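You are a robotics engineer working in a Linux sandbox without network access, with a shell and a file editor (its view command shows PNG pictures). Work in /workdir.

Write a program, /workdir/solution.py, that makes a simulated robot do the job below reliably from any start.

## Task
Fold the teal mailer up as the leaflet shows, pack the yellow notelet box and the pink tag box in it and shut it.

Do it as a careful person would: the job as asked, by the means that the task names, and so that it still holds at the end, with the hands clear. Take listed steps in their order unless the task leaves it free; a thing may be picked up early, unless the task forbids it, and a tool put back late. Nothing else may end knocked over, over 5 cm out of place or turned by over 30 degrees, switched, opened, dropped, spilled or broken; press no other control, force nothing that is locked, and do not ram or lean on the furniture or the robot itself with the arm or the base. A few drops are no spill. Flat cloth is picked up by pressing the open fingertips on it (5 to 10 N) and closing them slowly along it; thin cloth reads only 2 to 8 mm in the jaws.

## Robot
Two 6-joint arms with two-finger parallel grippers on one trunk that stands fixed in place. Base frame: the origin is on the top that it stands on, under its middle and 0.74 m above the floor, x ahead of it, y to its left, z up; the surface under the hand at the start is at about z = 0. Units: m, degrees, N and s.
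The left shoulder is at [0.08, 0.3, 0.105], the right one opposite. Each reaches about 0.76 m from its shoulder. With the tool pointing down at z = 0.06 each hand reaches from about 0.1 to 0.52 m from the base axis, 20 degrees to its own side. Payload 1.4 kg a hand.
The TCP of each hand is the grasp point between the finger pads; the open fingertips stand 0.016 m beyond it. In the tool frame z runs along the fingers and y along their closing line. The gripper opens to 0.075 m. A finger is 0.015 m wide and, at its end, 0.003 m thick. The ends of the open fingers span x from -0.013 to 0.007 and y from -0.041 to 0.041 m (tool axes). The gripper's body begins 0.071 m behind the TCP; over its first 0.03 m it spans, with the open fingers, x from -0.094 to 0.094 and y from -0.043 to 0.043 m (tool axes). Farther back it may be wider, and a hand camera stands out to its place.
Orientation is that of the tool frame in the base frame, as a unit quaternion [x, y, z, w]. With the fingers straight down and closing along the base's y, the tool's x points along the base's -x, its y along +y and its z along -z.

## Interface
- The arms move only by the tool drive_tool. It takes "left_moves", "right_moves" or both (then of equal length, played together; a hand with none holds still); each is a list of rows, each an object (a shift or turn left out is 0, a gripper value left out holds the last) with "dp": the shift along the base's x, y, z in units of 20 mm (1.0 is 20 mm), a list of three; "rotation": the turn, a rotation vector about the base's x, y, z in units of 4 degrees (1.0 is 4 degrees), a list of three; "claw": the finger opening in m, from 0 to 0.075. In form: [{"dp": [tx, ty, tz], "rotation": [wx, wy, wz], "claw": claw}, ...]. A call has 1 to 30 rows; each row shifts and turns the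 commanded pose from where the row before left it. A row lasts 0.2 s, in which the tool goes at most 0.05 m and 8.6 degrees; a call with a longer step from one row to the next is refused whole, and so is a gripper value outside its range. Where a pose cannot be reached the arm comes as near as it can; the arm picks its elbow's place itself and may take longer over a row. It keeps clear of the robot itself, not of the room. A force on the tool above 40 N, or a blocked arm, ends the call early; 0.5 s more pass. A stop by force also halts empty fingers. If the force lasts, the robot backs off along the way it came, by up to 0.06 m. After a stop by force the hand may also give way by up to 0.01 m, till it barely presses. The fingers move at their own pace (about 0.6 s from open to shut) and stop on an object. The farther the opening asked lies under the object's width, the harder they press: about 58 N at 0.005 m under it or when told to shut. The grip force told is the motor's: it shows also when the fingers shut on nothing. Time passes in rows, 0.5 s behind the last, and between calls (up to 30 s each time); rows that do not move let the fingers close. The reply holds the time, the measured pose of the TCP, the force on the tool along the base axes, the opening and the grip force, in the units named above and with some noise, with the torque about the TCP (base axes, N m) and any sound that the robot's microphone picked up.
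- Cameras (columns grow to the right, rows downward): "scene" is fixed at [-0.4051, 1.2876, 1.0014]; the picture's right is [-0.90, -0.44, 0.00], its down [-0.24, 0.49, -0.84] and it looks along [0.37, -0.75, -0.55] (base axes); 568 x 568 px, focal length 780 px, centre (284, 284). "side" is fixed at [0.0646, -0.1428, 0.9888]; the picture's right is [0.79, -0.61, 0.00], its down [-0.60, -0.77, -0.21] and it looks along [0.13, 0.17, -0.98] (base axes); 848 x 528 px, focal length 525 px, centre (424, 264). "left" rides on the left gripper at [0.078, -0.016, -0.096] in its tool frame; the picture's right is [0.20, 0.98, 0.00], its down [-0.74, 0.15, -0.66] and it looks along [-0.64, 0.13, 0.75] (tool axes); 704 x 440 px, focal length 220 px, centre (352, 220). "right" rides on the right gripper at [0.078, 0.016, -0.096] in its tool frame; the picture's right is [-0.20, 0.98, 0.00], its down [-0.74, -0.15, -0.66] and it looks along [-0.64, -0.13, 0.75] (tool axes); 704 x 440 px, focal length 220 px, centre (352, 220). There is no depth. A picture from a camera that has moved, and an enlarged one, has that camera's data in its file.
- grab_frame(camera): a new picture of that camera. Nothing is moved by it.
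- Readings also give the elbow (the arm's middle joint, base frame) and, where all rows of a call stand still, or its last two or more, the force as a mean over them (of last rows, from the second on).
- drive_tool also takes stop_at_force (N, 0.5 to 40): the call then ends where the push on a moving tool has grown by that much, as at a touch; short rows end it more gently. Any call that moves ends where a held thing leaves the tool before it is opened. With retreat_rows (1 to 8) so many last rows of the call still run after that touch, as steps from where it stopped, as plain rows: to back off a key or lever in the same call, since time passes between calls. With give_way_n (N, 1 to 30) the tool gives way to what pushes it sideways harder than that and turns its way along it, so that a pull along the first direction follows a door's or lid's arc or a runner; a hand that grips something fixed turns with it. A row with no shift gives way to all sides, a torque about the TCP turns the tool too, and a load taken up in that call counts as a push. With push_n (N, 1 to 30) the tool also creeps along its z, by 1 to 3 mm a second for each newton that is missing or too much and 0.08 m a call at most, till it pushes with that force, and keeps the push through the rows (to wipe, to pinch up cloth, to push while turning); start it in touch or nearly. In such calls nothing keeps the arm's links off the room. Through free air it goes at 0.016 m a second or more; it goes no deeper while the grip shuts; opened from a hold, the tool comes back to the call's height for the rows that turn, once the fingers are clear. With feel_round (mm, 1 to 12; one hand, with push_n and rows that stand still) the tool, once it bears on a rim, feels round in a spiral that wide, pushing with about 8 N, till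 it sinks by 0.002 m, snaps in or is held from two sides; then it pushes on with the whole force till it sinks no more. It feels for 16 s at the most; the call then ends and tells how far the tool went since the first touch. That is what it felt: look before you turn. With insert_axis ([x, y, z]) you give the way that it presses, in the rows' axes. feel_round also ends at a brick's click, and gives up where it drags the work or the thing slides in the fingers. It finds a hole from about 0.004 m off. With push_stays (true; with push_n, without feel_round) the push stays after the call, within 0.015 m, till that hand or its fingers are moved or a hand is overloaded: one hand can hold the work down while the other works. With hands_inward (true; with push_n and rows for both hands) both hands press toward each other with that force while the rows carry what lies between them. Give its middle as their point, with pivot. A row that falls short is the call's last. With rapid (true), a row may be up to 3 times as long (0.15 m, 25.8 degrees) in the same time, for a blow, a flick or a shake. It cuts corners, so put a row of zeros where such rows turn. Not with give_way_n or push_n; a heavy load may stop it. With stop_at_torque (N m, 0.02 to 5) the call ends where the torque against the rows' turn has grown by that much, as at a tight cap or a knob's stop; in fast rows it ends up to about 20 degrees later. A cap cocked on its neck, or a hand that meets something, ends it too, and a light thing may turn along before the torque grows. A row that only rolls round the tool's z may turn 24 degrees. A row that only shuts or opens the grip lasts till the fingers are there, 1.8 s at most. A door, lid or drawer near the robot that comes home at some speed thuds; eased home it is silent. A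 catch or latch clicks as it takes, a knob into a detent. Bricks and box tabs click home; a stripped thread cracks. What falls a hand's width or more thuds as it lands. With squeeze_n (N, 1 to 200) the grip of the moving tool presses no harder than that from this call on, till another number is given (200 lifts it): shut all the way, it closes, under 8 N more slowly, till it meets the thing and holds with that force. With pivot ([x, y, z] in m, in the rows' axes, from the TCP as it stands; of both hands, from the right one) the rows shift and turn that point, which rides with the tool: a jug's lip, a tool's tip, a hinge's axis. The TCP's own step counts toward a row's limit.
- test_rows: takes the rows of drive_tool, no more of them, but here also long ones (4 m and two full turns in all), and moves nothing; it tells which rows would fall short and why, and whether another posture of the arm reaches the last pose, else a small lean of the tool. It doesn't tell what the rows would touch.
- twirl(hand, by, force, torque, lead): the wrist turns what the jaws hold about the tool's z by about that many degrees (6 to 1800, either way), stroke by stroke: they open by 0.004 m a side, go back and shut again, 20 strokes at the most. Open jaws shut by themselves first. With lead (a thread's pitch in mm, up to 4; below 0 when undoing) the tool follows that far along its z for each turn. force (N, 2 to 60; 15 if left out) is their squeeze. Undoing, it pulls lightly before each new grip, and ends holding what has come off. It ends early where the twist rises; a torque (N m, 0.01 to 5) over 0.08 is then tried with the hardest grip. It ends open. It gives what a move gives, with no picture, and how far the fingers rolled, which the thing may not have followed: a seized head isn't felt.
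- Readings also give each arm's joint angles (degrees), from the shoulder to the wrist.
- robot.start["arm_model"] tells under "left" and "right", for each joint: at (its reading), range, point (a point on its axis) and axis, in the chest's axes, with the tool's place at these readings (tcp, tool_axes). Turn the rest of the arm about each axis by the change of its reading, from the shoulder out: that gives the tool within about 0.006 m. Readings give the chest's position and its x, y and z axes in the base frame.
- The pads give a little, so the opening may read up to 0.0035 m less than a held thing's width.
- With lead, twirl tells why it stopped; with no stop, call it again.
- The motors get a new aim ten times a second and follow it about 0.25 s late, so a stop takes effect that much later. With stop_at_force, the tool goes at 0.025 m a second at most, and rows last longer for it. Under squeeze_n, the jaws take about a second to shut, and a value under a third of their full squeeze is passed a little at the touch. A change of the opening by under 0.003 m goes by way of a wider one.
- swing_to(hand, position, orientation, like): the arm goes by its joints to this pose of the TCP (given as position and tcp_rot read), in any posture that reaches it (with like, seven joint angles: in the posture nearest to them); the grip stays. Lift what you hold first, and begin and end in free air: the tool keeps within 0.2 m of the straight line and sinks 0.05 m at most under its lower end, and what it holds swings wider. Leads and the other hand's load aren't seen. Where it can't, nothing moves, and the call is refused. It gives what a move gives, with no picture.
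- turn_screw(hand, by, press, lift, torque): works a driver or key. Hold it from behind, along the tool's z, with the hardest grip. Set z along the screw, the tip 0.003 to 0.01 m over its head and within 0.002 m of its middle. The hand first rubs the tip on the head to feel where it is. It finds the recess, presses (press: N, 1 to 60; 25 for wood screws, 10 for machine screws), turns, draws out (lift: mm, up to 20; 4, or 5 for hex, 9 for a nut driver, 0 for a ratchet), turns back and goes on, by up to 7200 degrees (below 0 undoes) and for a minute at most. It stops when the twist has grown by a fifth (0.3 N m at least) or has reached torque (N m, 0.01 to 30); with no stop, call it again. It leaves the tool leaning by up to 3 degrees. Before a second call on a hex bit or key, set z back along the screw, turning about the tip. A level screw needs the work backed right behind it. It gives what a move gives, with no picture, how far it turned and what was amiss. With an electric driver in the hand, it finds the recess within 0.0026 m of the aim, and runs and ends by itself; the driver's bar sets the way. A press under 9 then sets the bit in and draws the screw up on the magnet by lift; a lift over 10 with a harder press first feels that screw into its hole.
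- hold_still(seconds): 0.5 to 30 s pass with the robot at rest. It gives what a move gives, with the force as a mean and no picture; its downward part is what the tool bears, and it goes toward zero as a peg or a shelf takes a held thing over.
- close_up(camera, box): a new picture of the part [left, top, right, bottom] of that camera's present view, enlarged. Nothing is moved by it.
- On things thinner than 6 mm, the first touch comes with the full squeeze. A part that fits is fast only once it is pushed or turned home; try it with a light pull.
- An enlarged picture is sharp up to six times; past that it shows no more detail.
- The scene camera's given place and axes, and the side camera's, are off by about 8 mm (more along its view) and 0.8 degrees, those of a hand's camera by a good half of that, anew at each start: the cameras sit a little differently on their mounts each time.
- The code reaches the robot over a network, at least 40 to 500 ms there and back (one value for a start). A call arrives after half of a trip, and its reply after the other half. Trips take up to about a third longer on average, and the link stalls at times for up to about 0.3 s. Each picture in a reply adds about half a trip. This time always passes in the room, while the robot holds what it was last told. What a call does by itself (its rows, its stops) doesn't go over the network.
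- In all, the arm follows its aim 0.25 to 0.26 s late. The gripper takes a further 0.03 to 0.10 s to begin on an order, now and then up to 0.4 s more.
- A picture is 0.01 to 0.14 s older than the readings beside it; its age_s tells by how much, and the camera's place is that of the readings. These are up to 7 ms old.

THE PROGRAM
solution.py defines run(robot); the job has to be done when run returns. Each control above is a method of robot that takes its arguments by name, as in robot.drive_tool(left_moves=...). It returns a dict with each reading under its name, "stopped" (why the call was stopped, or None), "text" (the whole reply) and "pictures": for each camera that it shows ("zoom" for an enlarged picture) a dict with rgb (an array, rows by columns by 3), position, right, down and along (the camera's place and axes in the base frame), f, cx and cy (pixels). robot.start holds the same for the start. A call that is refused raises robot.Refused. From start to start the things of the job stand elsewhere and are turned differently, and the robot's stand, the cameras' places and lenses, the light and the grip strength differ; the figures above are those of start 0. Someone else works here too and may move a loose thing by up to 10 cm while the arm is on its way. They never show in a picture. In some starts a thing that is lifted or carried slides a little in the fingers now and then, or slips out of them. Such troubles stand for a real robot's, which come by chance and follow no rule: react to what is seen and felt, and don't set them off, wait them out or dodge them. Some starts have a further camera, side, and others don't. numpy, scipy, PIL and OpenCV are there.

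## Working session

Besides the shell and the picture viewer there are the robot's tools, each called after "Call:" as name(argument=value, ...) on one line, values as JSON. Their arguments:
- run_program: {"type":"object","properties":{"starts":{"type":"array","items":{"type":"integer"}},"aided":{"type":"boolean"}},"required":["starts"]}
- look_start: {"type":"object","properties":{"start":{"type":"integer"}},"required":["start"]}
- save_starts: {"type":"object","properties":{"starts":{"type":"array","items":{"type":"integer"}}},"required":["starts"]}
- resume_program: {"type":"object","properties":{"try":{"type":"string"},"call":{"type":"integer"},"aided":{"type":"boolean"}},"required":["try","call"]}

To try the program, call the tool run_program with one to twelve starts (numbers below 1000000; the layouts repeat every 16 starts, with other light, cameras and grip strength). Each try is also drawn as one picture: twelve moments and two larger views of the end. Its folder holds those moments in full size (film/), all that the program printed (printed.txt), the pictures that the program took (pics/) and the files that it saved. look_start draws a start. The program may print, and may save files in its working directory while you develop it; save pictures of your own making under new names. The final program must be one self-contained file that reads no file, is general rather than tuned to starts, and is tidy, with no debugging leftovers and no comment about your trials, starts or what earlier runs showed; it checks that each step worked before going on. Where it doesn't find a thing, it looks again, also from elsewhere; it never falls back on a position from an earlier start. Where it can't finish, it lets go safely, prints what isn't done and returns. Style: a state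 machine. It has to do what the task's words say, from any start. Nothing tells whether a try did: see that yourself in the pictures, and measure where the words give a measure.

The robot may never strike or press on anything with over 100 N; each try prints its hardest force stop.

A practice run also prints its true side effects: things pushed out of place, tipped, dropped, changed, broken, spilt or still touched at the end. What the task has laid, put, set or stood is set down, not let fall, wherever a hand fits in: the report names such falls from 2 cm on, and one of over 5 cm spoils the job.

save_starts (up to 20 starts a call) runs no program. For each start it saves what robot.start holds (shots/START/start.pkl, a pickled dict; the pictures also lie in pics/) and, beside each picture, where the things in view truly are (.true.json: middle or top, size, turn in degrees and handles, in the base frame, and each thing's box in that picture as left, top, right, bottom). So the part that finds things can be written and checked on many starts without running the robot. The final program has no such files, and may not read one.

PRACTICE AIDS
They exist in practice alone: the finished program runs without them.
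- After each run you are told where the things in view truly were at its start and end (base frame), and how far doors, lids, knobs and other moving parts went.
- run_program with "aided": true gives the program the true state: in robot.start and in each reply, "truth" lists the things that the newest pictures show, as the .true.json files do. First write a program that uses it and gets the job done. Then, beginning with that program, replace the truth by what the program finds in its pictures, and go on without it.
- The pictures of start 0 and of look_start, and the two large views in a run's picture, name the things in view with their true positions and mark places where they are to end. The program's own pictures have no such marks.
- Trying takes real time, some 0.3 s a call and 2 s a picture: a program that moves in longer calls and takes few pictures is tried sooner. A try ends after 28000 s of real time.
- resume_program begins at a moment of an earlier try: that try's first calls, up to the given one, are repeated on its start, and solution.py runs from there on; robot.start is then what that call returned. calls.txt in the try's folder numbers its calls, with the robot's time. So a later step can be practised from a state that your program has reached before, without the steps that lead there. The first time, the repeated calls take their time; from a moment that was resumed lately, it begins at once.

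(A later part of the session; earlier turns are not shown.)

```bash
cd /workdir; cat src/a_base.py src/b_arm.py
```

```text
import re
from collections import Counter, namedtuple
from contextlib import suppress
from functools import cache
from itertools import product, takewhile

import cv2
import numpy as np
from scipy.ndimage import map_coordinates
from scipy.optimize import least_squares
from scipy.spatial.transform import Rotation

HANDS = ("left", "right")
MM = 0.001
EX, EY, EZ = np.eye(3)


class Trouble(Exception):
    """A step could not be done."""


# ---------------------------------------------------------------- geometry

def unit(v):
    v = np.asarray(v, float)
    return v / (np.linalg.norm(v) + 1e-12)


def spin(axis, angle):
    """Rotation about a unit axis, the angle in radians."""
    x, y, z = axis
    c, s = np.cos(angle), np.sin(angle)
    t = 1 - c
    return np.array([[t * x * x + c, t * x * y - s * z, t * x * z + s * y],
                     [t * x * y + s * z, t * y * y + c, t * y * z - s * x],
                     [t * x * z - s * y, t * y * z + s * x, t * z * z + c]])


def turn(axis, degrees):
    return spin(axis, np.radians(degrees))


def exp_rot(v):
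    return spin(unit(v), np.linalg.norm(v))


def log_rot(R):
    v = 0.5 * np.array([R[2, 1] - R[1, 2], R[0, 2] - R[2, 0], R[1, 0] - R[0, 1]])
    s, c = np.linalg.norm(v), 0.5 * (np.trace(R) - 1)
    if c < -0.99:
        return Rotation.from_matrix(R).as_rotvec()
    return v if s < 1e-9 else v * np.arctan2(s, c) / s


def pose(p=(0, 0, 0), R=np.eye(3)):
    T = np.eye(4)
    T[:3, :3], T[:3, 3] = R, p
    return T


def inverse(T):
    return pose(-T[:3, :3].T @ T[:3, 3], T[:3, :3].T)


def carry(T, points):
    return np.asarray(points) @ T[:3, :3].T + T[:3, 3]


def flat_pose(x, y, yaw):
    """A pose on the table, the yaw in radians."""
    return pose((x, y, 0), spin(EZ, yaw))


def yaw_of(T):
    return np.arctan2(T[1, 0], T[0, 0])


def gap(A, B):
    """Shift and rotation vector that lead from pose A to pose B."""
    return np.r_[B[:3, 3] - A[:3, 3], log_rot(B[:3, :3] @ A[:3, :3].T)]


def blend(A, B, share):
    g = gap(A, B) * share
    return pose(A[:3, 3] + g[:3], exp_rot(g[3:]) @ A[:3, :3])


def shifted(T, d):
    return pose(T[:3, 3] + d, T[:3, :3])


def cross(a, b):
    """Cross product over the last axis."""
    return np.stack([a[..., 1] * b[..., 2] - a[..., 2] * b[..., 1],
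                     a[..., 2] * b[..., 0] - a[..., 0] * b[..., 2],
                     a[..., 0] * b[..., 1] - a[..., 1] * b[..., 0]], -1)


def camera_pose(picture):
    R = np.stack([picture["right"], picture["down"], picture["along"]], 1)
    U, _, V = np.linalg.svd(R)
    return pose(picture["position"], U @ V)


def project(picture, X):
    """Pixels of points given in the camera's frame."""
    z = np.maximum(X[..., 2], 1e-3)
    return np.stack([picture["cx"] + picture["f"] * X[..., 0] / z,
                     picture["cy"] + picture["f"] * X[..., 1] / z], -1)


# ---------------------------------------------------------------- arms

JOINTS = [0, 1, 3, 4, 5, 6]
WIDE = 0.075
TIP = 0.016                                  # fingertips beyond the TCP
STIFFNESS = np.array([80.0, 80.0, 80.0, 10.0, 10.0, 10.0])
TIP_POINT = np.array([-0.0015, 0, TIP])
PALM_EDGE = np.array([0.006, 0, -0.071])
FRICTION = np.radians([0.55, 0.9, 1.1, 1.3, 1.25, 1.25])

# What the readings miss: joint offsets, base shift, sag, backlash and the camera's mount.
OFFSET, BASE, SAG, LASH, MOUNT = slice(0, 6), slice(6, 9), slice(9, 15), slice(15, 21), slice(21, 27)
ERROR_SPREAD = np.r_[np.radians([1.5, 1.0, 1.0, 3.0, 2.0, 2.5]), [0.012] * 3,
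                     np.radians([0.001, 0.05, 0.1, 0.5, 0.5, 0.5]), np.radians([0.08] * 6),
                     [0.003] * 3, np.radians([0.5] * 3)]
ERROR_MEAN = np.r_[np.zeros(9), np.radians([0, 0.02, 0.0, 0.5, 0.6, 0.3]),
                   -np.radians([0.1, 0.03, 0.05, 0.15, 0.17, 0.25]), np.zeros(6)]


class Arm:
    """Kinematics of one arm, as read and as it truly stands."""

    load = np.zeros((0, 4))                  # balls that fill what the hand carries, in the tool's frame
    needs = -1.0                             # the opening below which it has lost what it grips
    elbow_room = 0.445                       # how far the room is known to reach on its side

    def __init__(self, start, hand):
        model, chest = start["arm_model"][hand], np.array(start["chest position"])
        self.hand = hand
        self.zero = np.radians(model["at"])[JOINTS]
        self.limits = np.radians(model["range"])[JOINTS]
        self.points = np.array(model["point"])[JOINTS] + chest
        self.axes = np.array([unit(a) for a in np.array(model["axis"])[JOINTS]])
        U, _, V = np.linalg.svd(np.array(model["tool_axes"]).T)
        self.tool = pose(np.array(model["tcp"]) + chest, U @ V)
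        self.foot = self.points[0] * [1, 1, 0]
        self.error = ERROR_MEAN.copy()
        self.heading = np.zeros(6)           # which way each joint last went, -1 to 1
        self.command = None
        self.claw = start[hand + "_grip_width"]
        self.q = self.aim = self.zero.copy()
        self.read(start)
        self.mount = inverse(self.chain(self.q)[0]) @ camera_pose(start["pictures"][hand])

    def read(self, reply):
        h = self.hand
        q = np.radians(reply[h + "_joint angles"])[JOINTS]
        self.q = q
        self.width = reply[h + "_grip_width"]
        self.force = np.array(reply[h + "_contact_force"])

    def chain(self, q):
        """The tool's pose, and a point and the axis of each joint."""
        R, t = np.eye(3), np.zeros(3)
        points, axes = np.empty((6, 3)), np.empty((6, 3))
        for j, angle in enumerate(q - self.zero):
            points[j], axes[j] = R @ self.points[j] + t, R @ self.axes[j]
            R = R @ spin(self.axes[j], angle)
            t = points[j] - R @ self.points[j]
        return pose(t, R) @ self.tool, points, axes

    def weight(self, q):
        """Rough gravity torque at each joint."""
        T, P, A = self.chain(q)
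        centres = np.array([P[0], (P[1] + P[2]) / 2, (P[2] + P[3]) / 2, P[4], P[5], carry(T, (-0.04, 0, -0.09))])
        loads = -9.81 * np.array([0, 1.2, 1.0, 0.45, 0.4, 0.6])
        total = np.cumsum(loads[::-1])[::-1]
        lever = np.cumsum((centres * loads[:, None])[::-1], 0)[::-1] - P * total[:, None]
        return A[:, 0] * lever[:, 1] - A[:, 1] * lever[:, 0]

    def bend(self, q, heading):
        e = self.error
        return e[OFFSET] + e[SAG] * self.weight(q) + e[LASH] * heading

    def true_pose(self, q=None, heading=None):
        q = self.q if q is None else q
        heading = self.heading if heading is None else heading
        return shifted(self.chain(q + self.bend(q, heading))[0], self.error[BASE])

    def true_mount(self):
        e = self.error[MOUNT]
        return self.mount @ pose(e[:3], exp_rot(e[3:]))

    def solve(self, goal, q):
        """Joint angles near q for a pose as read, and what is left of the miss."""
        q = q.copy()
        for _ in range(40):
            T, P, A = self.chain(q)
            miss = gap(T, goal)
            if np.abs(miss).max() < 2e-5:
                break
            J = np.vstack([cross(A, T[:3, 3] - P).T, A.T])
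            step = np.linalg.solve(J.T @ J + 1e-6 * np.eye(6), J.T @ miss)
            q += step * min(1, 0.4 / np.abs(step).max())
        return q, np.abs(miss).max()

    def seed(self, goal):
        """A posture with the elbow up from which to solve for a pose."""
        wrist = carry(goal, (-0.044, 0, -0.17)) - self.foot
        return np.r_[np.arctan2(wrist[1], wrist[0]) * self.axes[0, 2], np.radians([15, 95, 55, 90, 0])]

    def reach(self, goal, q=None):
        """Readings at which the tool truly stands at the goal, and the miss."""
        q = self.seed(goal) if q is None else q + self.error[OFFSET]
        bent, miss = self.solve(shifted(goal, -self.error[BASE]), q)
        bent[5] = (bent[5] + np.pi) % (2 * np.pi) - np.pi
        return bent - self.bend(bent - self.error[OFFSET], 0), miss

    def sweep(self, first, last, speed=0.035, swivel=7.0):
        """True poses, one a row, along which the joints turn evenly between two postures."""
        rough = [self.true_pose(q, 0) for q in np.linspace(first, last, 7)]
        steps = 6 * np.array([gap(a, b) for a, b in zip(rough, rough[1:])])
        n = int(max(np.linalg.norm(steps[:, :3], axis=1).max() / speed,
                    np.degrees(np.linalg.norm(steps[:, 3:], axis=1).max()) / swivel)) + 1
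        return [self.true_pose(q, 0) for q in np.linspace(first, last, n + 1)[1:]]

    def torques(self, q, force, point=TIP_POINT):
        """Joint torques that make this point of the tool push with this force."""
        T, P, A = self.chain(q)
        return cross(A, carry(T, point) - P) @ force

    def slack(self, q):
        """Degrees to the nearest end of a joint's range."""
        return np.degrees(np.minimum(q - self.limits[:, 0], self.limits[:, 1] - q).min())


class Body:
    """Drives both arms along true poses, leading each joint by its friction."""

    def __init__(self, robot):
        self.robot = robot
        self.arms = {h: Arm(robot.start, h) for h in HANDS}
        self.reply = robot.start
        self.clicks = 0

    def take(self, reply):
        self.reply = reply
        self.clicks += str(reply.get("heard", "")).count("click")
        for arm in self.arms.values():
            before = arm.q
            arm.read(reply)
            if arm.command is None:
                arm.heading = np.clip(arm.heading + (arm.q - before) / np.radians(0.3), -1, 1)
        return reply

    def where(self, hand):
        return self.arms[hand].true_pose()

    def swing(self, hand, goal):
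        arm = self.arms[hand]
        q, _ = arm.reach(goal)
        T = arm.chain(q)[0]
        arm.command = None
        self.take(self.robot.swing_to(hand=hand, position=T[:3, 3].tolist(),
                                      orientation=Rotation.from_matrix(T[:3, :3]).as_quat().tolist(),
                                      like=np.insert(np.degrees(q), 2, 0).tolist()))
        arm.command, arm.aim = T, q

    def lead(self, hand, path, pushes, point):
        """For each true pose: the pose to command, the way the joints go and the angles they aim at."""
        arm = self.arms[hand]
        q, heading, plan = arm.q, arm.heading, []
        for T, push in zip(path, pushes):
            goal, miss = arm.reach(T, q)
            if miss > 1e-3:
                raise Trouble(f"the {hand} hand cannot reach")
            heading = np.clip(heading + (goal - q) / np.radians(0.15), -1, 1)
            q = goal
            aim = q + (FRICTION - arm.error[LASH]) * heading + arm.torques(q, push, point) / STIFFNESS
            aim = np.clip(aim, arm.limits[:, 0] + 0.01, arm.limits[:, 1] - 0.01)
            plan.append((arm.chain(aim)[0], heading, aim))
        return plan

    def play(self, plans, claws, first):
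        """Sends the plans from a step on. Returns why they ended early, or None, and the step reached."""
        rows, states, origins = {h: [] for h in plans}, {h: [] for h in plans}, []
        last = {h: self.arms[h].command for h in plans}
        for k in range(first, len(next(iter(plans.values())))):
            steps = {h: gap(last[h], plans[h][k][0]) for h in plans}
            parts = max(int(max(np.linalg.norm(s[:3]) / 0.048, np.linalg.norm(s[3:]) / 0.147)) + 1
                        for s in steps.values())
            for hand, step in steps.items():
                row = {"dp": (step[:3] / parts / 0.02).tolist(),
                       "rotation": (np.degrees(step[3:]) / parts / 4).tolist()}
                if hand in claws:
                    row["claw"] = self.arms[hand].claw = float(np.clip(claws[hand][k], 0, WIDE))
                state = plans[hand][k]
                rows[hand] += [row] * parts
                states[hand] += [(blend(last[hand], state[0], (i + 1) / parts),) + state[1:] for i in range(parts)]
                last[hand] = state[0]
            origins += [k] * parts
        total = len(origins)
        size = -(-total // -(-total // 30))
        for row in range(0, total, size):
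            reply = self.take(self.robot.drive_tool(**{h + "_moves": r[row:row + size] for h, r in rows.items()}))
            for hand in plans:
                arm = self.arms[hand]
                arm.command, arm.heading, arm.aim = states[hand][min(row + size, total) - 1]
            why = reply["stopped"] or next((f"{k}: {reply[k]}" for k in reply if "out of reach" in k), None)
            if why:
                for hand in HANDS if reply["stopped"] else plans:
                    arm = self.arms[hand]
                    arm.command, arm.aim = arm.chain(arm.q)[0], arm.q
                number = re.search(r"row (\d+)", why)
                return why, origins[min(row + int(number[1]) - 1 if number else row, total - 1)]
        return None, None

    def follow(self, paths, claws, pushes, still=0, point=TIP_POINT):
        """Runs lists of true poses, one pose a row. Returns why it ended early, or None.

        Card that gives way between the jaws looks to the robot like a loss; then both hands go on.
        So they do after a row that falls short.
        """
        count = max(len(path) for path in paths.values()) + still

        def padded(rows):
            return list(rows) + [rows[-1]] * (count - len(rows))

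        plans = {h: self.lead(h, padded(path), padded(np.atleast_2d(pushes.get(h, np.zeros(3)))), point)
                 for h, path in paths.items()}
        claws = {h: padded(np.atleast_1d(claw)) for h, claw in claws.items()}
        idle = {h: [(arm.command, arm.heading, arm.aim)] * count for h, arm in self.arms.items()
                if h not in paths and arm.command is not None}
        step = 0
        for _ in range(10):
            why, step = self.play(plans, claws, step)
            lost = [h for h, arm in self.arms.items() if arm.width < arm.needs]
            if lost:
                return f"the {lost[0]} hand lost its grip"
            if why and "out of reach" in why and step + 1 < count:
                step += 1
            elif not why or "left the tool" not in why:
                break
            plans.update(idle)
        return why

    @staticmethod
    def line(here, goals, speed, swivel=6.0):
        """Poses along straight lines through the goals; speed in m and swivel in degrees a row."""
        path = []
        for goal in goals:
            g = gap(here, goal)
            n = int(max(np.linalg.norm(g[:3]) / speed, np.degrees(np.linalg.norm(g[3:])) / swivel)) + 1
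            path += [blend(here, goal, (k + 1) / n) for k in range(n)]
            here = goal
        return path

    def picture(self, camera):
        return self.robot.grab_frame(camera=camera)["pictures"][camera]
```

```bash
cd /workdir; cat src/c_mailer.py src/d_room.py src/f_hands.py
```

```text
# ---------------------------------------------------------------- the mailer
# Its frame lies on the table under the middle of its floor: x along the front wall, y toward the lid.
# A side is -1 (left) or 1 (right), an end -1 (front) or 1 (back). Its measures are in mm.

CARD = 3.0
END_FOLD, SIDE_FOLD, EAR_FOLD, WING_FOLD = 56.5, 88.3, 85.0, 77.0
RIM_FOLD, LINER_FOLD, LINER_EDGE = 146.4, 153.1, 208.8
LID_FOLD, TUCK_FOLD = 114.4, 224.0
FOLDED = 77                                  # degrees from which an ear or a wall counts as folded
SIDES = ENDS = (-1, 1)
WALL_NAME = {-1: "front wall", 1: "back wall"}
SIDE_NAME = {-1: "left", 1: "right"}


def ear_name(side, end):
    return f"{SIDE_NAME[side]} {WALL_NAME[end].split()[0]} ear"


def strip_names(side):
    return [f"{SIDE_NAME[side]} {part}" for part in ("outer wall", "wall top", "inner wall")]


def wing_name(side):
    return f"{SIDE_NAME[side]} lid wing"


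class Panel:
    """A piece of the blank. It lies outward of its fold and turns up about it."""

    def __init__(self, parent, outward, fold, corners):
        corners = np.array(corners, float)
        following = np.roll(corners, -1, 0)
        if np.sum(corners[:, 0] * following[:, 1] - corners[:, 1] * following[:, 0]) < 0:
            corners = corners[::-1]
        self.parent, self.corners = parent, corners * MM
        self.axis = np.cross(outward, EZ)
        self.pivot = (fold * outward + CARD / 2 * EZ) * MM


def cut_blank():
    def mirrored(half, axis):
        flip = (-1, 1) if axis == 0 else (1, -1)
        return np.vstack([half, np.array(half)[::-1] * flip])

    wall = [(85.3, END_FOLD), (85.3, LID_FOLD)]
    notch = [(10.7, LID_FOLD), (7.6, 106.8), (2.5, 104.0)]
    ear = [(EAR_FOLD, 59.5), (133, 59.8), (137, 63.9), (137, 96.6), (112.3, 110.3), (EAR_FOLD, 112.3)]
    wing = [(WING_FOLD, 117), (84.6, 118.7), (91.3, 121.7), (101.3, 128.7), (113, 142.8), (125.7, 162.8),
            (125.7, 200.3), (WING_FOLD, 217.6)]
    tuck = [(72.5, TUCK_FOLD), (72.5, 252), (70.8, 261), (66, 268.8), (58.5, 273.7), (50, 275.5)]
    strip = [(SIDE_FOLD, [(SIDE_FOLD, END_FOLD), (93.6, 57.8), (RIM_FOLD, 57.8)]),
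             (RIM_FOLD, [(RIM_FOLD, 53.5), (LINER_FOLD, 53.5)]),
             (LINER_FOLD, [(LINER_FOLD, 53.3), (LINER_EDGE, 50.8)])]
    panels = {"floor": Panel(None, EY, 0, mirrored([(SIDE_FOLD, -END_FOLD), (SIDE_FOLD, END_FOLD)], 0)),
              "front wall": Panel("floor", -EY, END_FOLD, mirrored(wall + notch, 0) * (1, -1)),
              "back wall": Panel("floor", EY, END_FOLD, mirrored(wall, 0)),
              "lid": Panel("back wall", EY, LID_FOLD, mirrored([(77.5, LID_FOLD), (77.5, TUCK_FOLD)], 0)),
              "tuck flap": Panel("lid", EY, TUCK_FOLD, mirrored(tuck, 0))}
    for side in SIDES:
        for end in ENDS:
            panels[ear_name(side, end)] = Panel(WALL_NAME[end], side * EX, EAR_FOLD, np.array(ear) * (side, end))
        panels[wing_name(side)] = Panel("lid", side * EX, WING_FOLD, np.array(wing) * (side, 1))
        parent = "floor"
        for name, (fold, half) in zip(strip_names(side), strip):
            panels[name] = Panel(parent, side * EX, fold, mirrored(half, 1) * (side, 1))
            parent = name
    return panels


PANELS = cut_blank()


def about(name, angle):
    """The motion of turning by an angle about a panel's fold."""
    panel = PANELS[name]
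    R = turn(panel.axis, angle)
    return pose(panel.pivot - R @ panel.pivot, R)


def panel_poses(folds):
    """Where each panel has gone from its place in the flat blank, for fold angles in degrees.

    The floor's own angle is that by which it is tipped up about its front edge.
    """
    poses = {"floor": about("front wall", -folds.get("floor", 0))}
    for name, panel in PANELS.items():
        if panel.parent:
            poses[name] = poses[panel.parent] @ about(name, folds.get(name, 0))
    return poses


def mailer_plates(place, folds, names=PANELS):
    """The panels as plates: the pose of each, its corners and its thickness."""
    poses = panel_poses(folds)
    return [(place @ poses[name], PANELS[name].corners, CARD * MM) for name in names]


# ---------------------------------------------------------------- clearance

FINGER_BALLS = np.array([(-1, 1, 12, 5), (-4, 3, -8, 8), (-18, 3, -6, 5), (-4, 7, -32, 9), (-22, 7, -26, 9),
                         (-39, 7, -28, 7), (-6, 11, -57, 12), (-32, 11, -55, 12), (-58, 11, -52, 11),
                         (-85, 11, -63, 11)]) * MM
PALM_BALLS = np.array([(x, y, -81, 13) for x in (-86, -59, -32, -6) for y in (-30, 0, 30)] +
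                      [(-44, 0, z, 31) for z in (-115, -145)] + [(5, 0, -114, 10), (42, 0, -110, 14)]) * MM
FINGERS = 2 * len(FINGER_BALLS)
HAND = FINGERS + len(PALM_BALLS) + 1
UPPER_ARM = slice(HAND, HAND + 6)
LINK_RADIUS = 0.046
WRIST_BALLS = np.array([(37, 9, 33), (0, -2, 32), (-30, -16, 25)]) * MM
POST_FOOT, POST_TOP = np.array([-0.007, -0.002, 0.098]), np.array([-0.147, 0, 0.5])
POST_DRUMS = (0.063, 0.054), (0.041, 0.098)  # radius and height
POLE_RADIUS = 0.032
ARM_DRUM, ARM_PLATE = (0.04, 0.166), (0.05, 0.117, 0.045)
SILL = 0.055, 0.2, (0.2, 0.24)                # how far one may stand out from a side wall, from which x on, and its heights
UNREACHABLE = -1.0
DETOURS = (0, 0, 40), (0, 0, 90), (-40, 0, 15), (-60, 0, 60), (0, 0, 150)


def hull(arm, q, opening, camera=0.026):
    """Balls (x, y, z, radius) that fill fingers, palm, camera, links and what is carried."""
    T, P, A = arm.chain(q)
    finger = FINGER_BALLS + (0, opening / 2, 0, 0)
    hand = np.vstack([finger, finger * (1, -1, 1, 1), PALM_BALLS, np.r_[arm.mount[:3, 3], camera]])
    hand[:, :3] = carry(T, hand[:, :3])
    links = np.vstack([np.linspace(P[1], P[2], 6), np.linspace(P[2], P[3], 7), (P[3] + P[4]) / 2])
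    wrist = P[4] + WRIST_BALLS[:, :2] @ [A[4], unit(P[3] - P[4] - 0.04 * A[4])]
    return np.vstack([hand, np.c_[links, np.full(len(links), LINK_RADIUS)], np.c_[wrist, WRIST_BALLS[:, 2]],
                      np.c_[carry(T, arm.load[:, :3]), arm.load[:, 3]]])


def ball_gap(a, b):
    return (np.linalg.norm(a[:, None, :3] - b[None, :, :3], axis=2) - a[:, None, 3] - b[None, :, 3]).min()


def drum_gap(balls, foot, radius, height):
    aside = np.linalg.norm(balls[:, :2] - foot[:2], axis=1) - radius
    return (np.hypot(np.maximum(aside, 0), np.maximum(balls[:, 2] - height, 0)) - balls[:, 3]).min()


def post_gap(balls):
    pole = POST_TOP - POST_FOOT
    d = balls[:, :3] - POST_FOOT
    d -= np.clip(d @ pole / (pole @ pole), 0, 2)[:, None] * pole
    return min([(np.linalg.norm(d, axis=1) - POLE_RADIUS - balls[:, 3]).min()] +
               [drum_gap(balls, POST_FOOT, *drum) for drum in POST_DRUMS])


def base_gap(balls, foot):
    d = np.maximum(np.abs(balls[:, :3] - foot) - ARM_PLATE, 0)
    return min((np.linalg.norm(d, axis=1) - balls[:, 3]).min(), drum_gap(balls, foot, *ARM_DRUM))


def wall_gap(balls, arm):
    """Gap to the nearest side wall that the room can have beside an arm, and to a window sill on it."""
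    aside = arm.elbow_room - balls[:, 1] * np.sign(arm.foot[1])
    depth, begin, (low, high) = SILL
    d = np.c_[begin - balls[:, 0], aside - depth, np.maximum(low - balls[:, 2], balls[:, 2] - high)]
    return (np.minimum(aside, np.linalg.norm(np.maximum(d, 0), axis=1)) - balls[:, 3]).min()


def within(points, corners):
    """Which points of a plane lie in a polygon."""
    sides = np.roll(corners, -1, 0) - corners
    d = points[:, None, :2] - corners
    level = (d[..., 1] < 0) != (d[..., 1] < sides[:, 1])
    return (level & (d[..., 0] < d[..., 1] * sides[:, 0] / (sides[:, 1] + 1e-15))).sum(1) % 2 == 1


def plate_gap(balls, T, corners, thickness):
    """Gap to a plate whose underside has these corners in the plane z = 0 of the pose T."""
    X = carry(inverse(T), balls[:, :3])
    sides = np.roll(corners, -1, 0) - corners
    d = X[:, None, :2] - corners
    along = np.clip((d * sides).sum(2) / ((sides * sides).sum(1) + 1e-12), 0, 1)
    aside = np.linalg.norm(d - along[..., None] * sides, axis=2).min(1)
    over = np.maximum(np.abs(X[:, 2] - thickness / 2) - thickness / 2, 0)
    return (np.hypot(np.where(within(X, corners), 0, aside), over) - balls[:, 3]).min()


def rectangle(length, width):
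    return np.array([(1, 1), (-1, 1), (-1, -1), (1, -1)]) * (length / 2, width / 2)


class Stance:
    """An arm at one pose: the space it truly fills, and that which the robot's own guard reckons with."""

    def __init__(self, arm, q, opening, force=np.zeros(3)):
        told = q + arm.torques(q, force) / STIFFNESS
        self.arm, self.q = arm, q
        self.true = hull(arm, q + arm.bend(q, 0), opening, 0.016) + np.r_[arm.error[BASE], 0]
        self.told = hull(arm, told, opening)
        self.slack = min(arm.slack(q), arm.slack(told))

    def own_gap(self):
        """The least gap to table, side wall, post, the arms' bases and the joints' ends (a degree for 3 mm)."""
        foot = self.arm.foot
        gaps = [3 * MM * (self.slack - 1), (self.true[FINGERS:, 2] - self.true[FINGERS:, 3]).min(),
                wall_gap(self.true, self.arm)]
        for balls in (self.true, self.told):
            gaps += [post_gap(balls), base_gap(balls[:HAND], foot), base_gap(balls[:HAND], foot * (1, -1, 1))]
        gaps.append(ball_gap(self.told[:HAND], self.told[UPPER_ARM]) - 0.003)
        return min(gaps)

    def gap_to(self, other):
        return min(ball_gap(self.true, other.true), ball_gap(self.told, other.told))


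class Room:
    """Knows what stands where, and finds free ways for the hands."""

    def __init__(self, body):
        self.body = body
        self.plates = {}                     # name: (pose, corners, thickness)
        self.table = None                    # the least and the greatest x and y that it is known to reach

    def on_table(self, points, margin=0.0):
        return ((self.table[0] + margin <= points[..., :2]) & (points[..., :2] <= self.table[1] - margin)).all(-1)

    def widen(self, points):
        """Notes that the room reaches as far as these points."""
        for arm in self.body.arms.values():
            arm.elbow_room = max(arm.elbow_room, (np.array(points)[:, 1] * np.sign(arm.foot[1])).max())

    def stances(self, hand, poses, opening, force=np.zeros(3)):
        """The arm at each of the poses, or None if one is out of reach."""
        arm, q, found = self.body.arms[hand], None, []
        for T in poses:
            q, miss = arm.reach(T, q)
            if miss > 1e-3:
                return None
            found.append(Stance(arm, q, opening, force))
        return found

    def now(self, hand):
        arm = self.body.arms[hand]
        stance = Stance(arm, arm.q, arm.width)
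        stance.told = hull(arm, arm.aim, arm.width)
        return stance

    def gap(self, stances, plates=(), others=()):
        """The least gap of the stances to the robot, to the plates and to the other arm's stances."""
        if stances is None:
            return UNREACHABLE
        balls = np.vstack([s.true for s in stances])
        return min([s.own_gap() for s in stances] + [plate_gap(balls, *plate) for plate in plates] +
                   [s.gap_to(o) for s in stances for o in others])

    def way(self, hand, goal, opening, plates):
        """Poses that lead to the goal, as clear of everything as can be, and their least gap."""
        arm, start = self.body.arms[hand], self.body.where(hand)
        other = [self.now(partner(hand))]
        first, (last, miss) = arm.q, arm.reach(goal)
        if miss > 1e-3:
            raise Trouble(f"the {hand} hand cannot reach")

        def least(qs):
            return self.gap([Stance(arm, q, opening) for q in qs], plates, other)

        def beside(T, shift):
            q, miss = arm.reach(shifted(T, np.array(shift) * MM))
            return [np.clip(q, arm.limits[:, 0] + 0.05, arm.limits[:, 1] - 0.05)] if miss < 1e-3 else []

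        enough = min(0.012, least([first]) - 0.002, least([last]) - 0.002)
        rest = [arm.reach(rest_pose(arm))[0]]
        routes = [[]]
        for shift in DETOURS:
            up, down = beside(start, shift), beside(goal, shift)
            routes += [down, up, up + down]
        routes += [rest] + [beside(start, shift) + rest + beside(goal, shift) for shift in DETOURS[1:]]
        best = None
        for route in routes:
            knots = [first] + route + [last]
            qs = np.vstack([np.linspace(a, b, int(np.abs(b - a).max() / 0.09) + 3) for a, b in zip(knots, knots[1:])])
            found = least(qs), knots
            if best is None or found[0] > best[0]:
                best = found
            if found[0] >= enough:
                break
        return [T for a, b in zip(best[1], best[1][1:]) for T in arm.sweep(a, b)], best[0]


def partner(hand):
    return HANDS[1 - HANDS.index(hand)]


def facing(along, x_axis):
    """The tool's orientation from the way its fingers point and the side its camera is on."""
    z = unit(along)
    x = unit(x_axis - z * np.dot(x_axis, z))
    return np.stack([x, np.cross(z, x), z], 1)


def rest_pose(arm):
    out = EX
    return pose(arm.foot + 0.2 * out + 0.19 * EZ, facing(0.55 * out - EZ, -out))


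# ---------------------------------------------------------------- hand moves in the mailer's frame

def sin(degrees):
    return np.sin(np.radians(degrees))


def cos(degrees):
    return np.cos(np.radians(degrees))


def tool(side, tilt=0, lean=0, roll=0, yaw=0):
    """A hand that comes from one side, its camera outward and its jaws closing along y.

    Roll turns the camera to the front; tilt takes the wrist out to that side, lean takes it to the front.
    """
    return (turn(EZ, yaw) @ turn(EX, lean) @ turn(EY, side * tilt) @ turn(EZ, -side * roll) @
            facing(-EZ, side * EX))


def at(point, R, toward=None, opening=0.0):
    """The pose that puts the fingertips at a point (mm), or the tip of the finger that lies toward a direction."""
    offset = TIP_POINT if toward is None else TIP_POINT + EY * np.sign(R[:, 1] @ toward) * opening / 2
    return pose(np.array(point, float) * MM - R @ offset + 0.005 * abs(R[2, 0]) * EZ, R)


def fingertips(arm, point, tilt=0, roll=0):
    """The shut fingers at a point (m) in the base frame, their wrist tilted toward the arm's base.

    Upright and not rolled, they slide on the table and neither dig in nor ride up.
    """
    out = unit((point - arm.foot) * (1, 1, 0))
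    return at(point / MM, turn(np.cross(EZ, out), -tilt) @ turn(EZ, roll) @ facing(-EZ, -out))


def grip_on(u, v, way, flip=1):
    """The pose that pinches the flat blank at a point (mm), the wrist lying that way (degrees) from it."""
    back = np.array([cos(way), sin(way), 0])
    R = facing(-back, flip * np.cross(EZ, back))
    return pose(np.array([u, v, CARD / 2]) * MM - R @ TIP_POINT, R)


def between(rows, count):
    """Rows of numbers with that many steps from each to the next."""
    rows = np.array(rows, float)
    return np.vstack([np.linspace(a, b, count + 1)[1:] for a, b in zip(rows, rows[1:])])


def best_of(options, score):
    """The option with the highest score, and that score."""
    scores = [score(option) for option in options]
    return options[int(np.argmax(scores))], max(scores)


class Hands:
    """Moves the hands round the mailer, whose place and folds it keeps."""

    def __init__(self, robot):
        self.robot = robot
        self.body = Body(robot)
        self.room = Room(self.body)
        self.place = np.eye(4)
        self.folds = {name: 0.0 for name in PANELS}

    def card(self, names=PANELS):
        return mailer_plates(self.place, self.folds, names)

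    def things(self):
        return list(self.room.plates.values())

    def stances(self, hand, poses, opening=0.0, force=(0, 0, 0), place=None):
        place = self.place if place is None else place
        return self.room.stances(hand, [place @ T for T in poses], opening, place[:3, :3] @ force)

    def here(self, hand):
        return inverse(self.place) @ self.body.where(hand)

    def tip(self, hand, toward=None):
        """Where the fingertips are (mm), or the tip of the finger that lies toward a direction."""
        T = self.here(hand)
        return (T[:3, 3] - at((0, 0, 0), T[:3, :3], toward, self.body.arms[hand].claw)[:3, 3]) / MM

    def run(self, paths, claws=None, pushes=None, still=0, leeway=0.0, point=TIP_POINT):
        """Runs poses, and forces to push with, given in the mailer's frame. It may end a leeway (m) short."""
        why = self.body.follow({h: [self.place @ T for T in path] for h, path in paths.items()}, claws or {},
                               {h: np.array(f, float) @ self.place[:3, :3].T for h, f in (pushes or {}).items()},
                               still, point)
        if why: self.note(why)
        if why and any(np.linalg.norm(gap(self.here(h), path[-1])[:3]) > leeway for h, path in paths.items()):
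            raise Trouble(why)

    def trace(self, hand, poses, claw=None, push=None, **options):
        self.run({hand: poses}, None if claw is None else {hand: claw}, None if push is None else {hand: push},
                 **options)

    def slide(self, hand, *goals, speed=0.015, **options):
        self.trace(hand, self.body.line(self.here(hand), goals, speed), **options)

    def travel(self, hand, goal, claw=None, still=0):
        """Goes to a pose by a way that is clear of everything."""
        arm = self.body.arms[hand]
        opening = max(arm.width, claw or 0)
        path, room = self.room.way(hand, self.place @ goal, opening, self.things() + self.card())
        if room < 0: self.note(f"travel room {room * 1000:.0f}", hand)
        self.trace(hand, [inverse(self.place) @ T for T in path], claw, still=still)

    def rest(self, hand):
        arm = self.body.arms[hand]
        if np.abs(gap(self.body.where(hand), rest_pose(arm))).max() > 0.03:
            self.travel(hand, inverse(self.place) @ rest_pose(arm))
        if np.abs((arm.aim - arm.q) / FRICTION).max() > 1.8:
            self.body.swing(hand, rest_pose(arm))

    def leave(self, hand, *shifts, claw=None):
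        self.withdraw(hand, *(shifts or [(0, 0, 50)]), claw=claw)
        self.rest(hand)

    def press(self, hand, T, force, claw, height=0.04):
        """Comes down on a pose from above and keeps pressing there."""
        self.travel(hand, shifted(T, height * EZ), claw)
        heights = np.r_[np.arange(height - 0.012, 0.012, -0.012), 0.012, 0.012, 0.009, 0.006, 0.003, np.zeros(5)]
        shares = np.r_[np.zeros(len(heights) - 4), 0.25, 0.5, 0.75, 1]
        self.trace(hand, [shifted(T, z * EZ) for z in heights], push=np.outer(shares, -force * EZ))

    def withdraw(self, hand, *shifts, claw=None):
        """Stops pushing, and leaves by these shifts (mm)."""
        T = self.here(hand)
        self.body.arms[hand].needs = Arm.needs
        goals = [shifted(T, d * MM) for d in np.cumsum(np.array(shifts, float), 0)]
        self.trace(hand, [T] * (2 if claw is None else 4) + self.body.line(T, goals, 0.015), claw, leeway=0.03)

    def wait(self, seconds):
        self.body.take(self.robot.hold_still(seconds=seconds))
```

```bash
cd /workdir; cat src/k_shove.py src/l_job.py
```

```text
# ---------------------------------------------------------------- sliding the flat blank

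MIDDLE = np.array([0, 0.054, 0])             # its centre of weight
OUTLINE = np.array([np.r_[a + share * (b - a), 0] for panel in PANELS.values()
                    for a, b in zip(panel.corners, np.roll(panel.corners, -1, 0)) for share in (0, 0.5)])
PIN, SCRAPE = 6.0, 3.0                       # N with which one fingertip bears on the blank and the other on the table
STEP = np.radians(5)
RUN_UP = 0.012


def levers():
    """Ways to turn the blank: a point to pin it at, one beside its edge to push from, and the sense of the turn."""
    pins = [(0, -90), (60, -90), (110, -85), (0, -30), (60, -30), (120, -30), (180, 0), (0, 30), (60, 30), (120, 30),
            (0, 90), (60, 90), (110, 85), (0, 145), (55, 145), (100, 180), (0, 200), (50, 200), (35, 250)]
    edges = [(35, -114, -90), (75, -114, -90), (137, -82, 0), (165, -53, -90), (190, -52, -90), (211, -22, 0),
             (211, 22, 0), (165, 53, 90), (190, 52, 90), (137, 82, 0), (116, 148, -35), (126, 182, 0), (105, 208, 70),
             (73, 246, 0), (30, 276, 90)]
    found = []
    for pin in {(side * u, v, 0) for u, v in pins for side in SIDES}:
        for side, (u, v, faces) in product(SIDES, edges):
            out = np.array([side * cos(faces), sin(faces), 0])
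            tip = (side * u, v, 0) + 5 * out
            lever = tip - pin
            twist = np.cross(out, unit(lever))[2]
            if abs(twist) > 0.8 and np.linalg.norm(lever) > 100:
                found.append((np.array(pin) * MM, tip * MM, np.sign(twist)))
    return [np.array(column) for column in zip(*found)]


PINS, TIPS, SENSES = levers()


def swung(points, pin, angle):
    """Points of the table turned about a pin by angles in radians."""
    d = points - pin
    return pin + d * np.cos(angle)[..., None] + np.cross(EZ, d) * np.sin(angle)[..., None]


def pivoted(place, pin, angle):
    return place @ flat_pose(*pin[:2], angle) @ pose(-pin)


def remoteness(place, goal):
    """The turn between two places in radians, and as much for each 0.25 m between them."""
    return abs(yaw_of(inverse(place) @ goal)) + 4 * np.linalg.norm(carry(place, MIDDLE) - carry(goal, MIDDLE))


class Shoving(Lid):
    """One hand pins the flat blank down and the other pushes it round that point."""

    def __init__(self, robot):
        super().__init__(robot)
        self.slips = Counter()               # how often the blank did not follow a hand's push at a point

    def blank_gap(self, places, plates):
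        balls = np.vstack([np.c_[carry(place, OUTLINE), np.zeros(len(OUTLINE))] for place in places])
        return min([ROOMY] + [plate_gap(balls, *plate) for plate in plates])

    def standing(self, hand, cell, posture):
        """The arm with its fingertips at a point given in cm, or None if it has no room there."""
        T = fingertips(self.body.arms[hand], np.r_[cell, 0] / 100, *posture)
        stances = self.room.stances(hand, [T], 0, -PIN * EZ)
        return stances[0] if self.room.gap(stances, self.things()) > 0.014 else None

    def free_steps(self, place, hand, lever, tips, standing):
        """By how many steps a hand can push along these points, and the posture of the hand that pins."""
        def stance(hand, point, posture=(0, 0)):
            return standing(hand, tuple(np.round(100 * point[:2])), posture)

        pushing = list(takewhile(bool, (stance(hand, tip) for tip in tips)))
        best = 0, None
        for posture in (20, 0), (0, 0), (15, 90), (15, -90), (35, 90), (35, -90):
            pinning = best[0] < len(pushing) - 2 and stance(partner(hand), carry(place, PINS[lever]), posture)
            if pinning:
                steps = len(list(takewhile(lambda other: pinning.gap_to(other) > 0.025, pushing))) - 2
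                best = max(best, (steps, posture), key=lambda option: option[0])
        return best

    def shoves_from(self, place, goal, standing):
        """The shoves that can be made, those that leave the least to do first: that, the shove and its end."""
        pins, tips = carry(place, PINS)[:, None], carry(place, TIPS)[:, None]
        angles = np.outer(SENSES, STEP * np.arange(-1, 19))
        angles[:, 0] = -SENSES * RUN_UP / np.linalg.norm(TIPS - PINS, axis=1)
        tips, middles = swung(tips, pins, angles), swung(carry(place, MIDDLE), pins, angles)
        turns = np.abs((yaw_of(inverse(goal) @ place) + angles + np.pi) % (2 * np.pi) - np.pi)
        costs = 0.7 * turns + 5 * np.linalg.norm(middles - carry(goal, MIDDLE), axis=2) + 0.04 * np.abs(angles)
        options = []
        for hand, arm in self.body.arms.items():
            radii = np.linalg.norm(tips - arm.foot, axis=2)
            fair = (np.abs(radii - 0.32) < 0.14) & self.room.on_table(tips) & self.room.on_table(pins, 0.02)
            fair = np.cumprod(fair & self.room.on_table(middles, 0.06), axis=1)[:, 2:]
            options += [(costs[k, n + 2] + 0.15 * self.slips[hand, TIPS[k].tobytes()], hand, k, n + 1)
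                        for k, n in np.argwhere(fair)]
        free = cache(lambda hand, k: self.free_steps(place, hand, k, tips[k], standing))
        clear = min(0.012, self.blank_gap([place], self.things()) - 0.001)
        reached = cache(lambda pin, angle: self.blank_gap([pivoted(place, np.array(pin), angle)], self.things()) > clear)
        for cost, hand, k, steps in sorted(options):
            if all(reached(tuple(PINS[k]), a) for a in angles[k, 2:steps + 2]) and steps <= free(hand, k)[0]:
                angle = angles[k, steps + 1]
                yield cost, (hand, k, angle, free(hand, k)[1]), pivoted(place, PINS[k], angle)

    def shove_plan(self, goal):
        """The first of the fewest shoves that take the blank to a place, or else nearest to it."""
        standing, seen = cache(self.standing), set()
        beam, best = [(0, None, self.place)], (remoteness(self.place, goal) - 0.05, None)
        for depth in range(7):
            grown = []
            for _, first, place in beam:
                count = len(grown)
                for cost, shove, end in self.shoves_from(place, goal, standing):
                    cell = tuple(np.round(np.r_[carry(end, MIDDLE)[:2] / 0.025, yaw_of(end) / 0.2]))
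                    best = min(best, (remoteness(end, goal) + 0.04 * depth, first or shove), key=lambda b: b[0])
                    if cell not in seen:
                        seen.add(cell)
                        grown.append((cost, first or shove, end))
                    if len(grown) >= count + (5 if depth else 12):
                        break
            if best[1] and best[0] < 0.1 + 0.04 * depth:
                break
            beam = sorted(grown, key=lambda node: node[0])[:12]
        if not best[1]:
            raise Trouble("the hands find no way to slide the flat mailer")
        self.note(f"room for {depth + 1} shoves, leaving {best[0] - 0.04 * depth:.2f}")
        return best[1]

    def shove(self, hand, lever, angle, posture):
        holder, pin, tip, sense = partner(hand), PINS[lever], TIPS[lever], SENSES[lever]
        radius = np.linalg.norm(tip - pin)
        self.note(f"room {hand} pin {pin[:2] / MM} tip {tip[:2] / MM} by {np.degrees(angle):.0f} {posture}")

        def standing(hand, point, *posture):
            return inverse(self.place) @ fingertips(self.body.arms[hand], carry(self.place, point), *posture)

        def push(first, last):
            angles = np.linspace(first, last, int(abs(last - first) * radius / 0.008) + 3)
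            points = swung(tip, pin, angles)
            self.trace(hand, [standing(hand, point - 0.002 * EZ) for point in points],
                       push=SCRAPE * (0.8 * sense * np.cross(EZ, points - pin) / radius - EZ))

        def reached():
            lever = self.tip(hand) * MM - pin
            return np.arctan2(np.cross(tip - pin, lever)[2], (tip - pin) @ lever)

        start, short = -sense * RUN_UP / radius, angle - sense * 0.012 / radius
        self.press(holder, standing(holder, pin + 0.002 * EZ, *posture), PIN, 0.0)
        self.press(hand, standing(hand, swung(tip, pin, np.array(start)) - 0.002 * EZ), SCRAPE, 0.0)
        self.note("set", hand)
        push(start, short)
        self.note(f"pushed {np.degrees(reached()):.0f}", hand)
        if sense * (angle - reached()) * radius > 0.003:
            push(short, short + angle - reached())
        turned = reached()
        self.note(f"pushed {np.degrees(turned):.0f}", hand)
        self.withdraw(hand, -6 * sense * np.cross(EZ, unit(self.tip(hand) * MM - pin)) + 10 * EZ, 35 * EZ)
        self.withdraw(holder, 45 * EZ)
        self.place = pivoted(self.place, pin, turned)
        self.note("shoved", holder)


# ---------------------------------------------------------------- the job

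PATIENCE = {"assess": 60, "bring": 14, "front_ear": 6, "side_wall": 6, "fill": 5}


class Job(Shoving):
    """A state machine: each state does one step, sees how it went and returns the state to go on with."""

    def __init__(self, robot):
        super().__init__(robot)
        self.tries = Counter()
        self.goal = None                     # where the flat blank is to lie
        self.packed = []

    def work(self):
        state = self.survey
        while state:
            state = self.attempt(state)
        self.free_hands()
        missing = self.missing()
        print("Not done: " + "; ".join(missing) + "." if missing else "The mailer is folded, packed and shut.")

    def attempt(self, state):
        """Runs a state, unless it has had all its tries. After trouble the hands let go and things are looked at anew."""
        name = state.__name__
        self.tries[name] += 1
        if self.tries[name] > PATIENCE.get(name, 3):
            return None
        try:
            return state()
        except (Trouble, self.robot.Refused, np.linalg.LinAlgError) as trouble:
            print(f"{name}: {trouble}")
            self.free_hands()
            return state if name in ("survey", "clear", "bring", "settle") else self.assess

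    def free_hands(self):
        """Opens the jaws, draws them back along the fingers and takes both hands to rest."""
        self.folds.update({name: min(angle, 100) for name, angle in self.folds.items()}, floor=0)
        for hand, arm in self.body.arms.items():
            arm.load, arm.needs = Arm.load, Arm.needs
        for hand, arm in self.body.arms.items():
            try:
                if np.abs(gap(self.body.where(hand), rest_pose(arm))).max() > 0.03:
                    self.withdraw(hand, -45 * self.here(hand)[:3, 2], (0, 0, 25), claw=arm.width + 0.02)
                self.rest(hand)
            except (Trouble, self.robot.Refused):
                with suppress(self.robot.Refused):
                    self.body.swing(hand, rest_pose(arm))

    def missing(self):
        walls = [name for name in PANELS if name.endswith(("ear", "front wall", "back wall", "outer wall"))]
        return ([f"the {name} is not folded" for name in walls if self.measured[name] < FOLDED] +
                [f"the {name} is not packed" for name in BOXES if name not in self.packed] +
                ["the lid is not shut"] * int(self.measured["lid"] < FOLDED))

    def survey(self):
        for hand, arm in self.body.arms.items():
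            self.body.swing(hand, perch(arm, *SURVEY[0]))
        views = self.find_blank()
        self.note("found")
        self.room.plates.update(leaflet_plates(views, self.card()))
        self.find_boxes(BOXES, views)
        views += self.look_round([], carry(self.place, (0, 0.03, 0)))
        counts = self.calibrate(views, self.place)
        self.note(f"calibrated {counts}")
        self.room.plates.update(leaflet_plates(views, self.card()))
        self.find_boxes(BOXES, views)
        self.choose_place()
        return self.clear

    def choose_place(self):
        """Takes the table to reach as far as the things on it, and finds room ahead for the flat blank."""
        points = [carry(T, np.c_[corners, np.zeros(len(corners))]) for T, corners, _ in self.card() + self.things()]
        points = np.vstack(points + [[(0, -0.4, 0), (0.1, 0.4, 0)]])[:, :2]
        self.room.table = points.min(0), points.max(0) + 0.008
        self.room.widen(np.vstack([points] + [self.room.plates[name][0][:2, 3] + (0, side * 0.17)
                                              for name in BOXES for side in SIDES]))
        fixed = [plate for name, plate in self.room.plates.items() if name not in BOXES]
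        for x in np.arange(min(0.18, self.room.table[1][0] - 0.125), 0.09, -0.01):
            self.goal = flat_pose(x, 0, -np.pi / 2)
            if self.blank_gap([self.goal], fixed) > 0.012:
                break
        self.note(f"goal {x:.3f} table {np.round(self.room.table, 2).tolist()} {list(self.room.plates)}")

    def in_the_way(self, name, T):
        turned = yaw_of(inverse(self.place) @ self.goal)
        middles = np.linspace(carry(self.place, MIDDLE), carry(self.goal, MIDDLE), 12)
        places = [flat_pose(x, y, yaw_of(self.place) + k / 11 * turned) @ pose(-MIDDLE)
                  for k, (x, y, _) in enumerate(middles)]
        gaps = [self.blank_gap(part, [box_plate(name, T)]) for part in (places[:1], places)]
        return gaps[1] < min(0.012, gaps[0] - 0.002) or np.linalg.norm(T[:3, 3] - carry(self.goal, MIDDLE)) < 0.3

    def free_spots(self, name):
        others = [plate for other, plate in self.room.plates.items() if other != name] + self.card()
        spots = [flat_pose(x, side * y, 0) for x in (0.26, 0.22) for y in (0.37, 0.34, 0.31) for side in SIDES]
        return [T for T in spots if self.room.on_table(T[:3, 3] + 0.03 * EX) and not self.in_the_way(name, T) and
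                min(plate_gap(np.r_[T[:3, 3], 0.065][None], *plate) for plate in others) > 0]

    def clear(self):
        """Sets aside a box that lies where the blank has to go."""
        self.find_boxes([name for name in BOXES if name not in self.room.plates], [])
        for name in BOXES:
            if self.in_the_way(name, self.room.plates[name][0]):
                self.move_box(name, self.free_spots(name))
        return self.bring

    def bring(self):
        """Slides the flat blank on toward lying square ahead, its lid away from the robot."""
        if remoteness(self.place, self.goal) < 0.18 + 0.02 * self.tries["bring"]:
            return self.settle
        hand, lever, angle, posture = self.shove_plan(self.goal)
        wanted = pivoted(self.place, PINS[lever], angle)
        try:
            self.shove(hand, lever, angle, posture)
        except Trouble as trouble:
            print(trouble)
        self.free_hands()
        self.find_again()
        self.slips[hand, TIPS[lever].tobytes()] += remoteness(self.place, wanted) > 0.25
        return self.bring

    def find_again(self):
        """Measures where the flat blank has got to."""
        try:
            self.look()
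        except Trouble:
            self.find_blank()
        self.folds = dict.fromkeys(PANELS, 0.0)
        self.measured = dict(self.folds)

    def settle(self):
        """Sets the arms by the blank once more, where they are going to work."""
        views = self.look_round([PERCHES[0], PERCHES[1], SURVEY[0]], carry(self.place, (0, 0.03, 0)))
        counts = self.calibrate(views, self.place)
        self.note(f"calibrated {counts}")
        if min(counts) < 4:
            self.find_again()
            return self.bring
        return self.first_ear

    def assess(self):
        """Looks at the mailer and chooses the first step that is not done."""
        views = self.look()
        folds = self.folds
        back_ears, front_ears = ([folds[ear_name(side, end)] for side in SIDES] for end in (1, -1))
        walls = [folds[strip_names(side)[0]] for side in SIDES]
        if max(walls) < LIFTED:
            if max(back_ears) < FOLDED:
                return self.first_ear
            if min(back_ears) < FOLDED or folds["front wall"] < LIFTED or folds["back wall"] < 30:
                return self.walls
            if folds["front wall"] < 70:
                return self.front_wall
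            if min(front_ears) < FOLDED:
                return self.front_ear
            if folds["front wall"] < 80:
                return self.upright
        if min(walls) < FOLDED:
            return self.side_wall
        self.packed += [name for name in BOXES if name not in self.packed + list(self.room.plates) and
                        self.lies_inside(name, views)]
        if len(self.packed) < len(BOXES):
            return self.fill
        if folds["lid"] < FOLDED:
            return self.shut
        return None if self.tries["finish"] else self.finish

    def first_ear(self):
        self.fold_handle()
        return self.assess

    def walls(self):
        side = max(SIDES, key=lambda side: self.folds[ear_name(side, 1)])
        self.raise_walls(HAND_AT[side], side)
        self.let_go(HAND_AT[side])
        self.rest(HAND_AT[-side])
        return self.assess

    def front_wall(self):
        self.hold_floor(-1, 10, 25)
        self.crease_front(1)
        self.leave("left")
        return self.assess

    def front_ear(self):
        side = 1 if self.folds[ear_name(1, -1)] < FOLDED else -1
        self.hold_floor(-side)
        self.fold_front_ear(side)
        if side < 0:
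            self.nudge_front(side)
        self.leave(HAND_AT[side])
        self.leave(HAND_AT[-side])
        return self.assess

    def upright(self):
        self.hold_floor(1)
        self.nudge_front(-1)
        for hand in HANDS:
            self.leave(hand)
        return self.assess

    def side_wall(self):
        side = 1 if self.folds[strip_names(1)[0]] < FOLDED else -1
        if self.folds[strip_names(-side)[0]] < FOLDED:
            self.roll_strip(side, self.hold_back_wall(-side), lambda: self.let_go(HAND_AT[-side], 0.02))
        else:
            self.roll_strip(side, self.hold_side_wall(-side), lambda: self.leave_wall(-side))
        self.leave_wall(side)
        return self.assess

    def fill(self):
        self.pack(next(name for name in BOXES if name not in self.packed))
        return self.assess

    def shut(self):
        self.roll_tuck(self.fold_wings())
        self.shut_lid()
        for hand in HANDS:
            self.rest(hand)
        return self.assess

    def finish(self):
        self.square_up()
        return self.assess


def run(robot):
    Job(robot).work()
```

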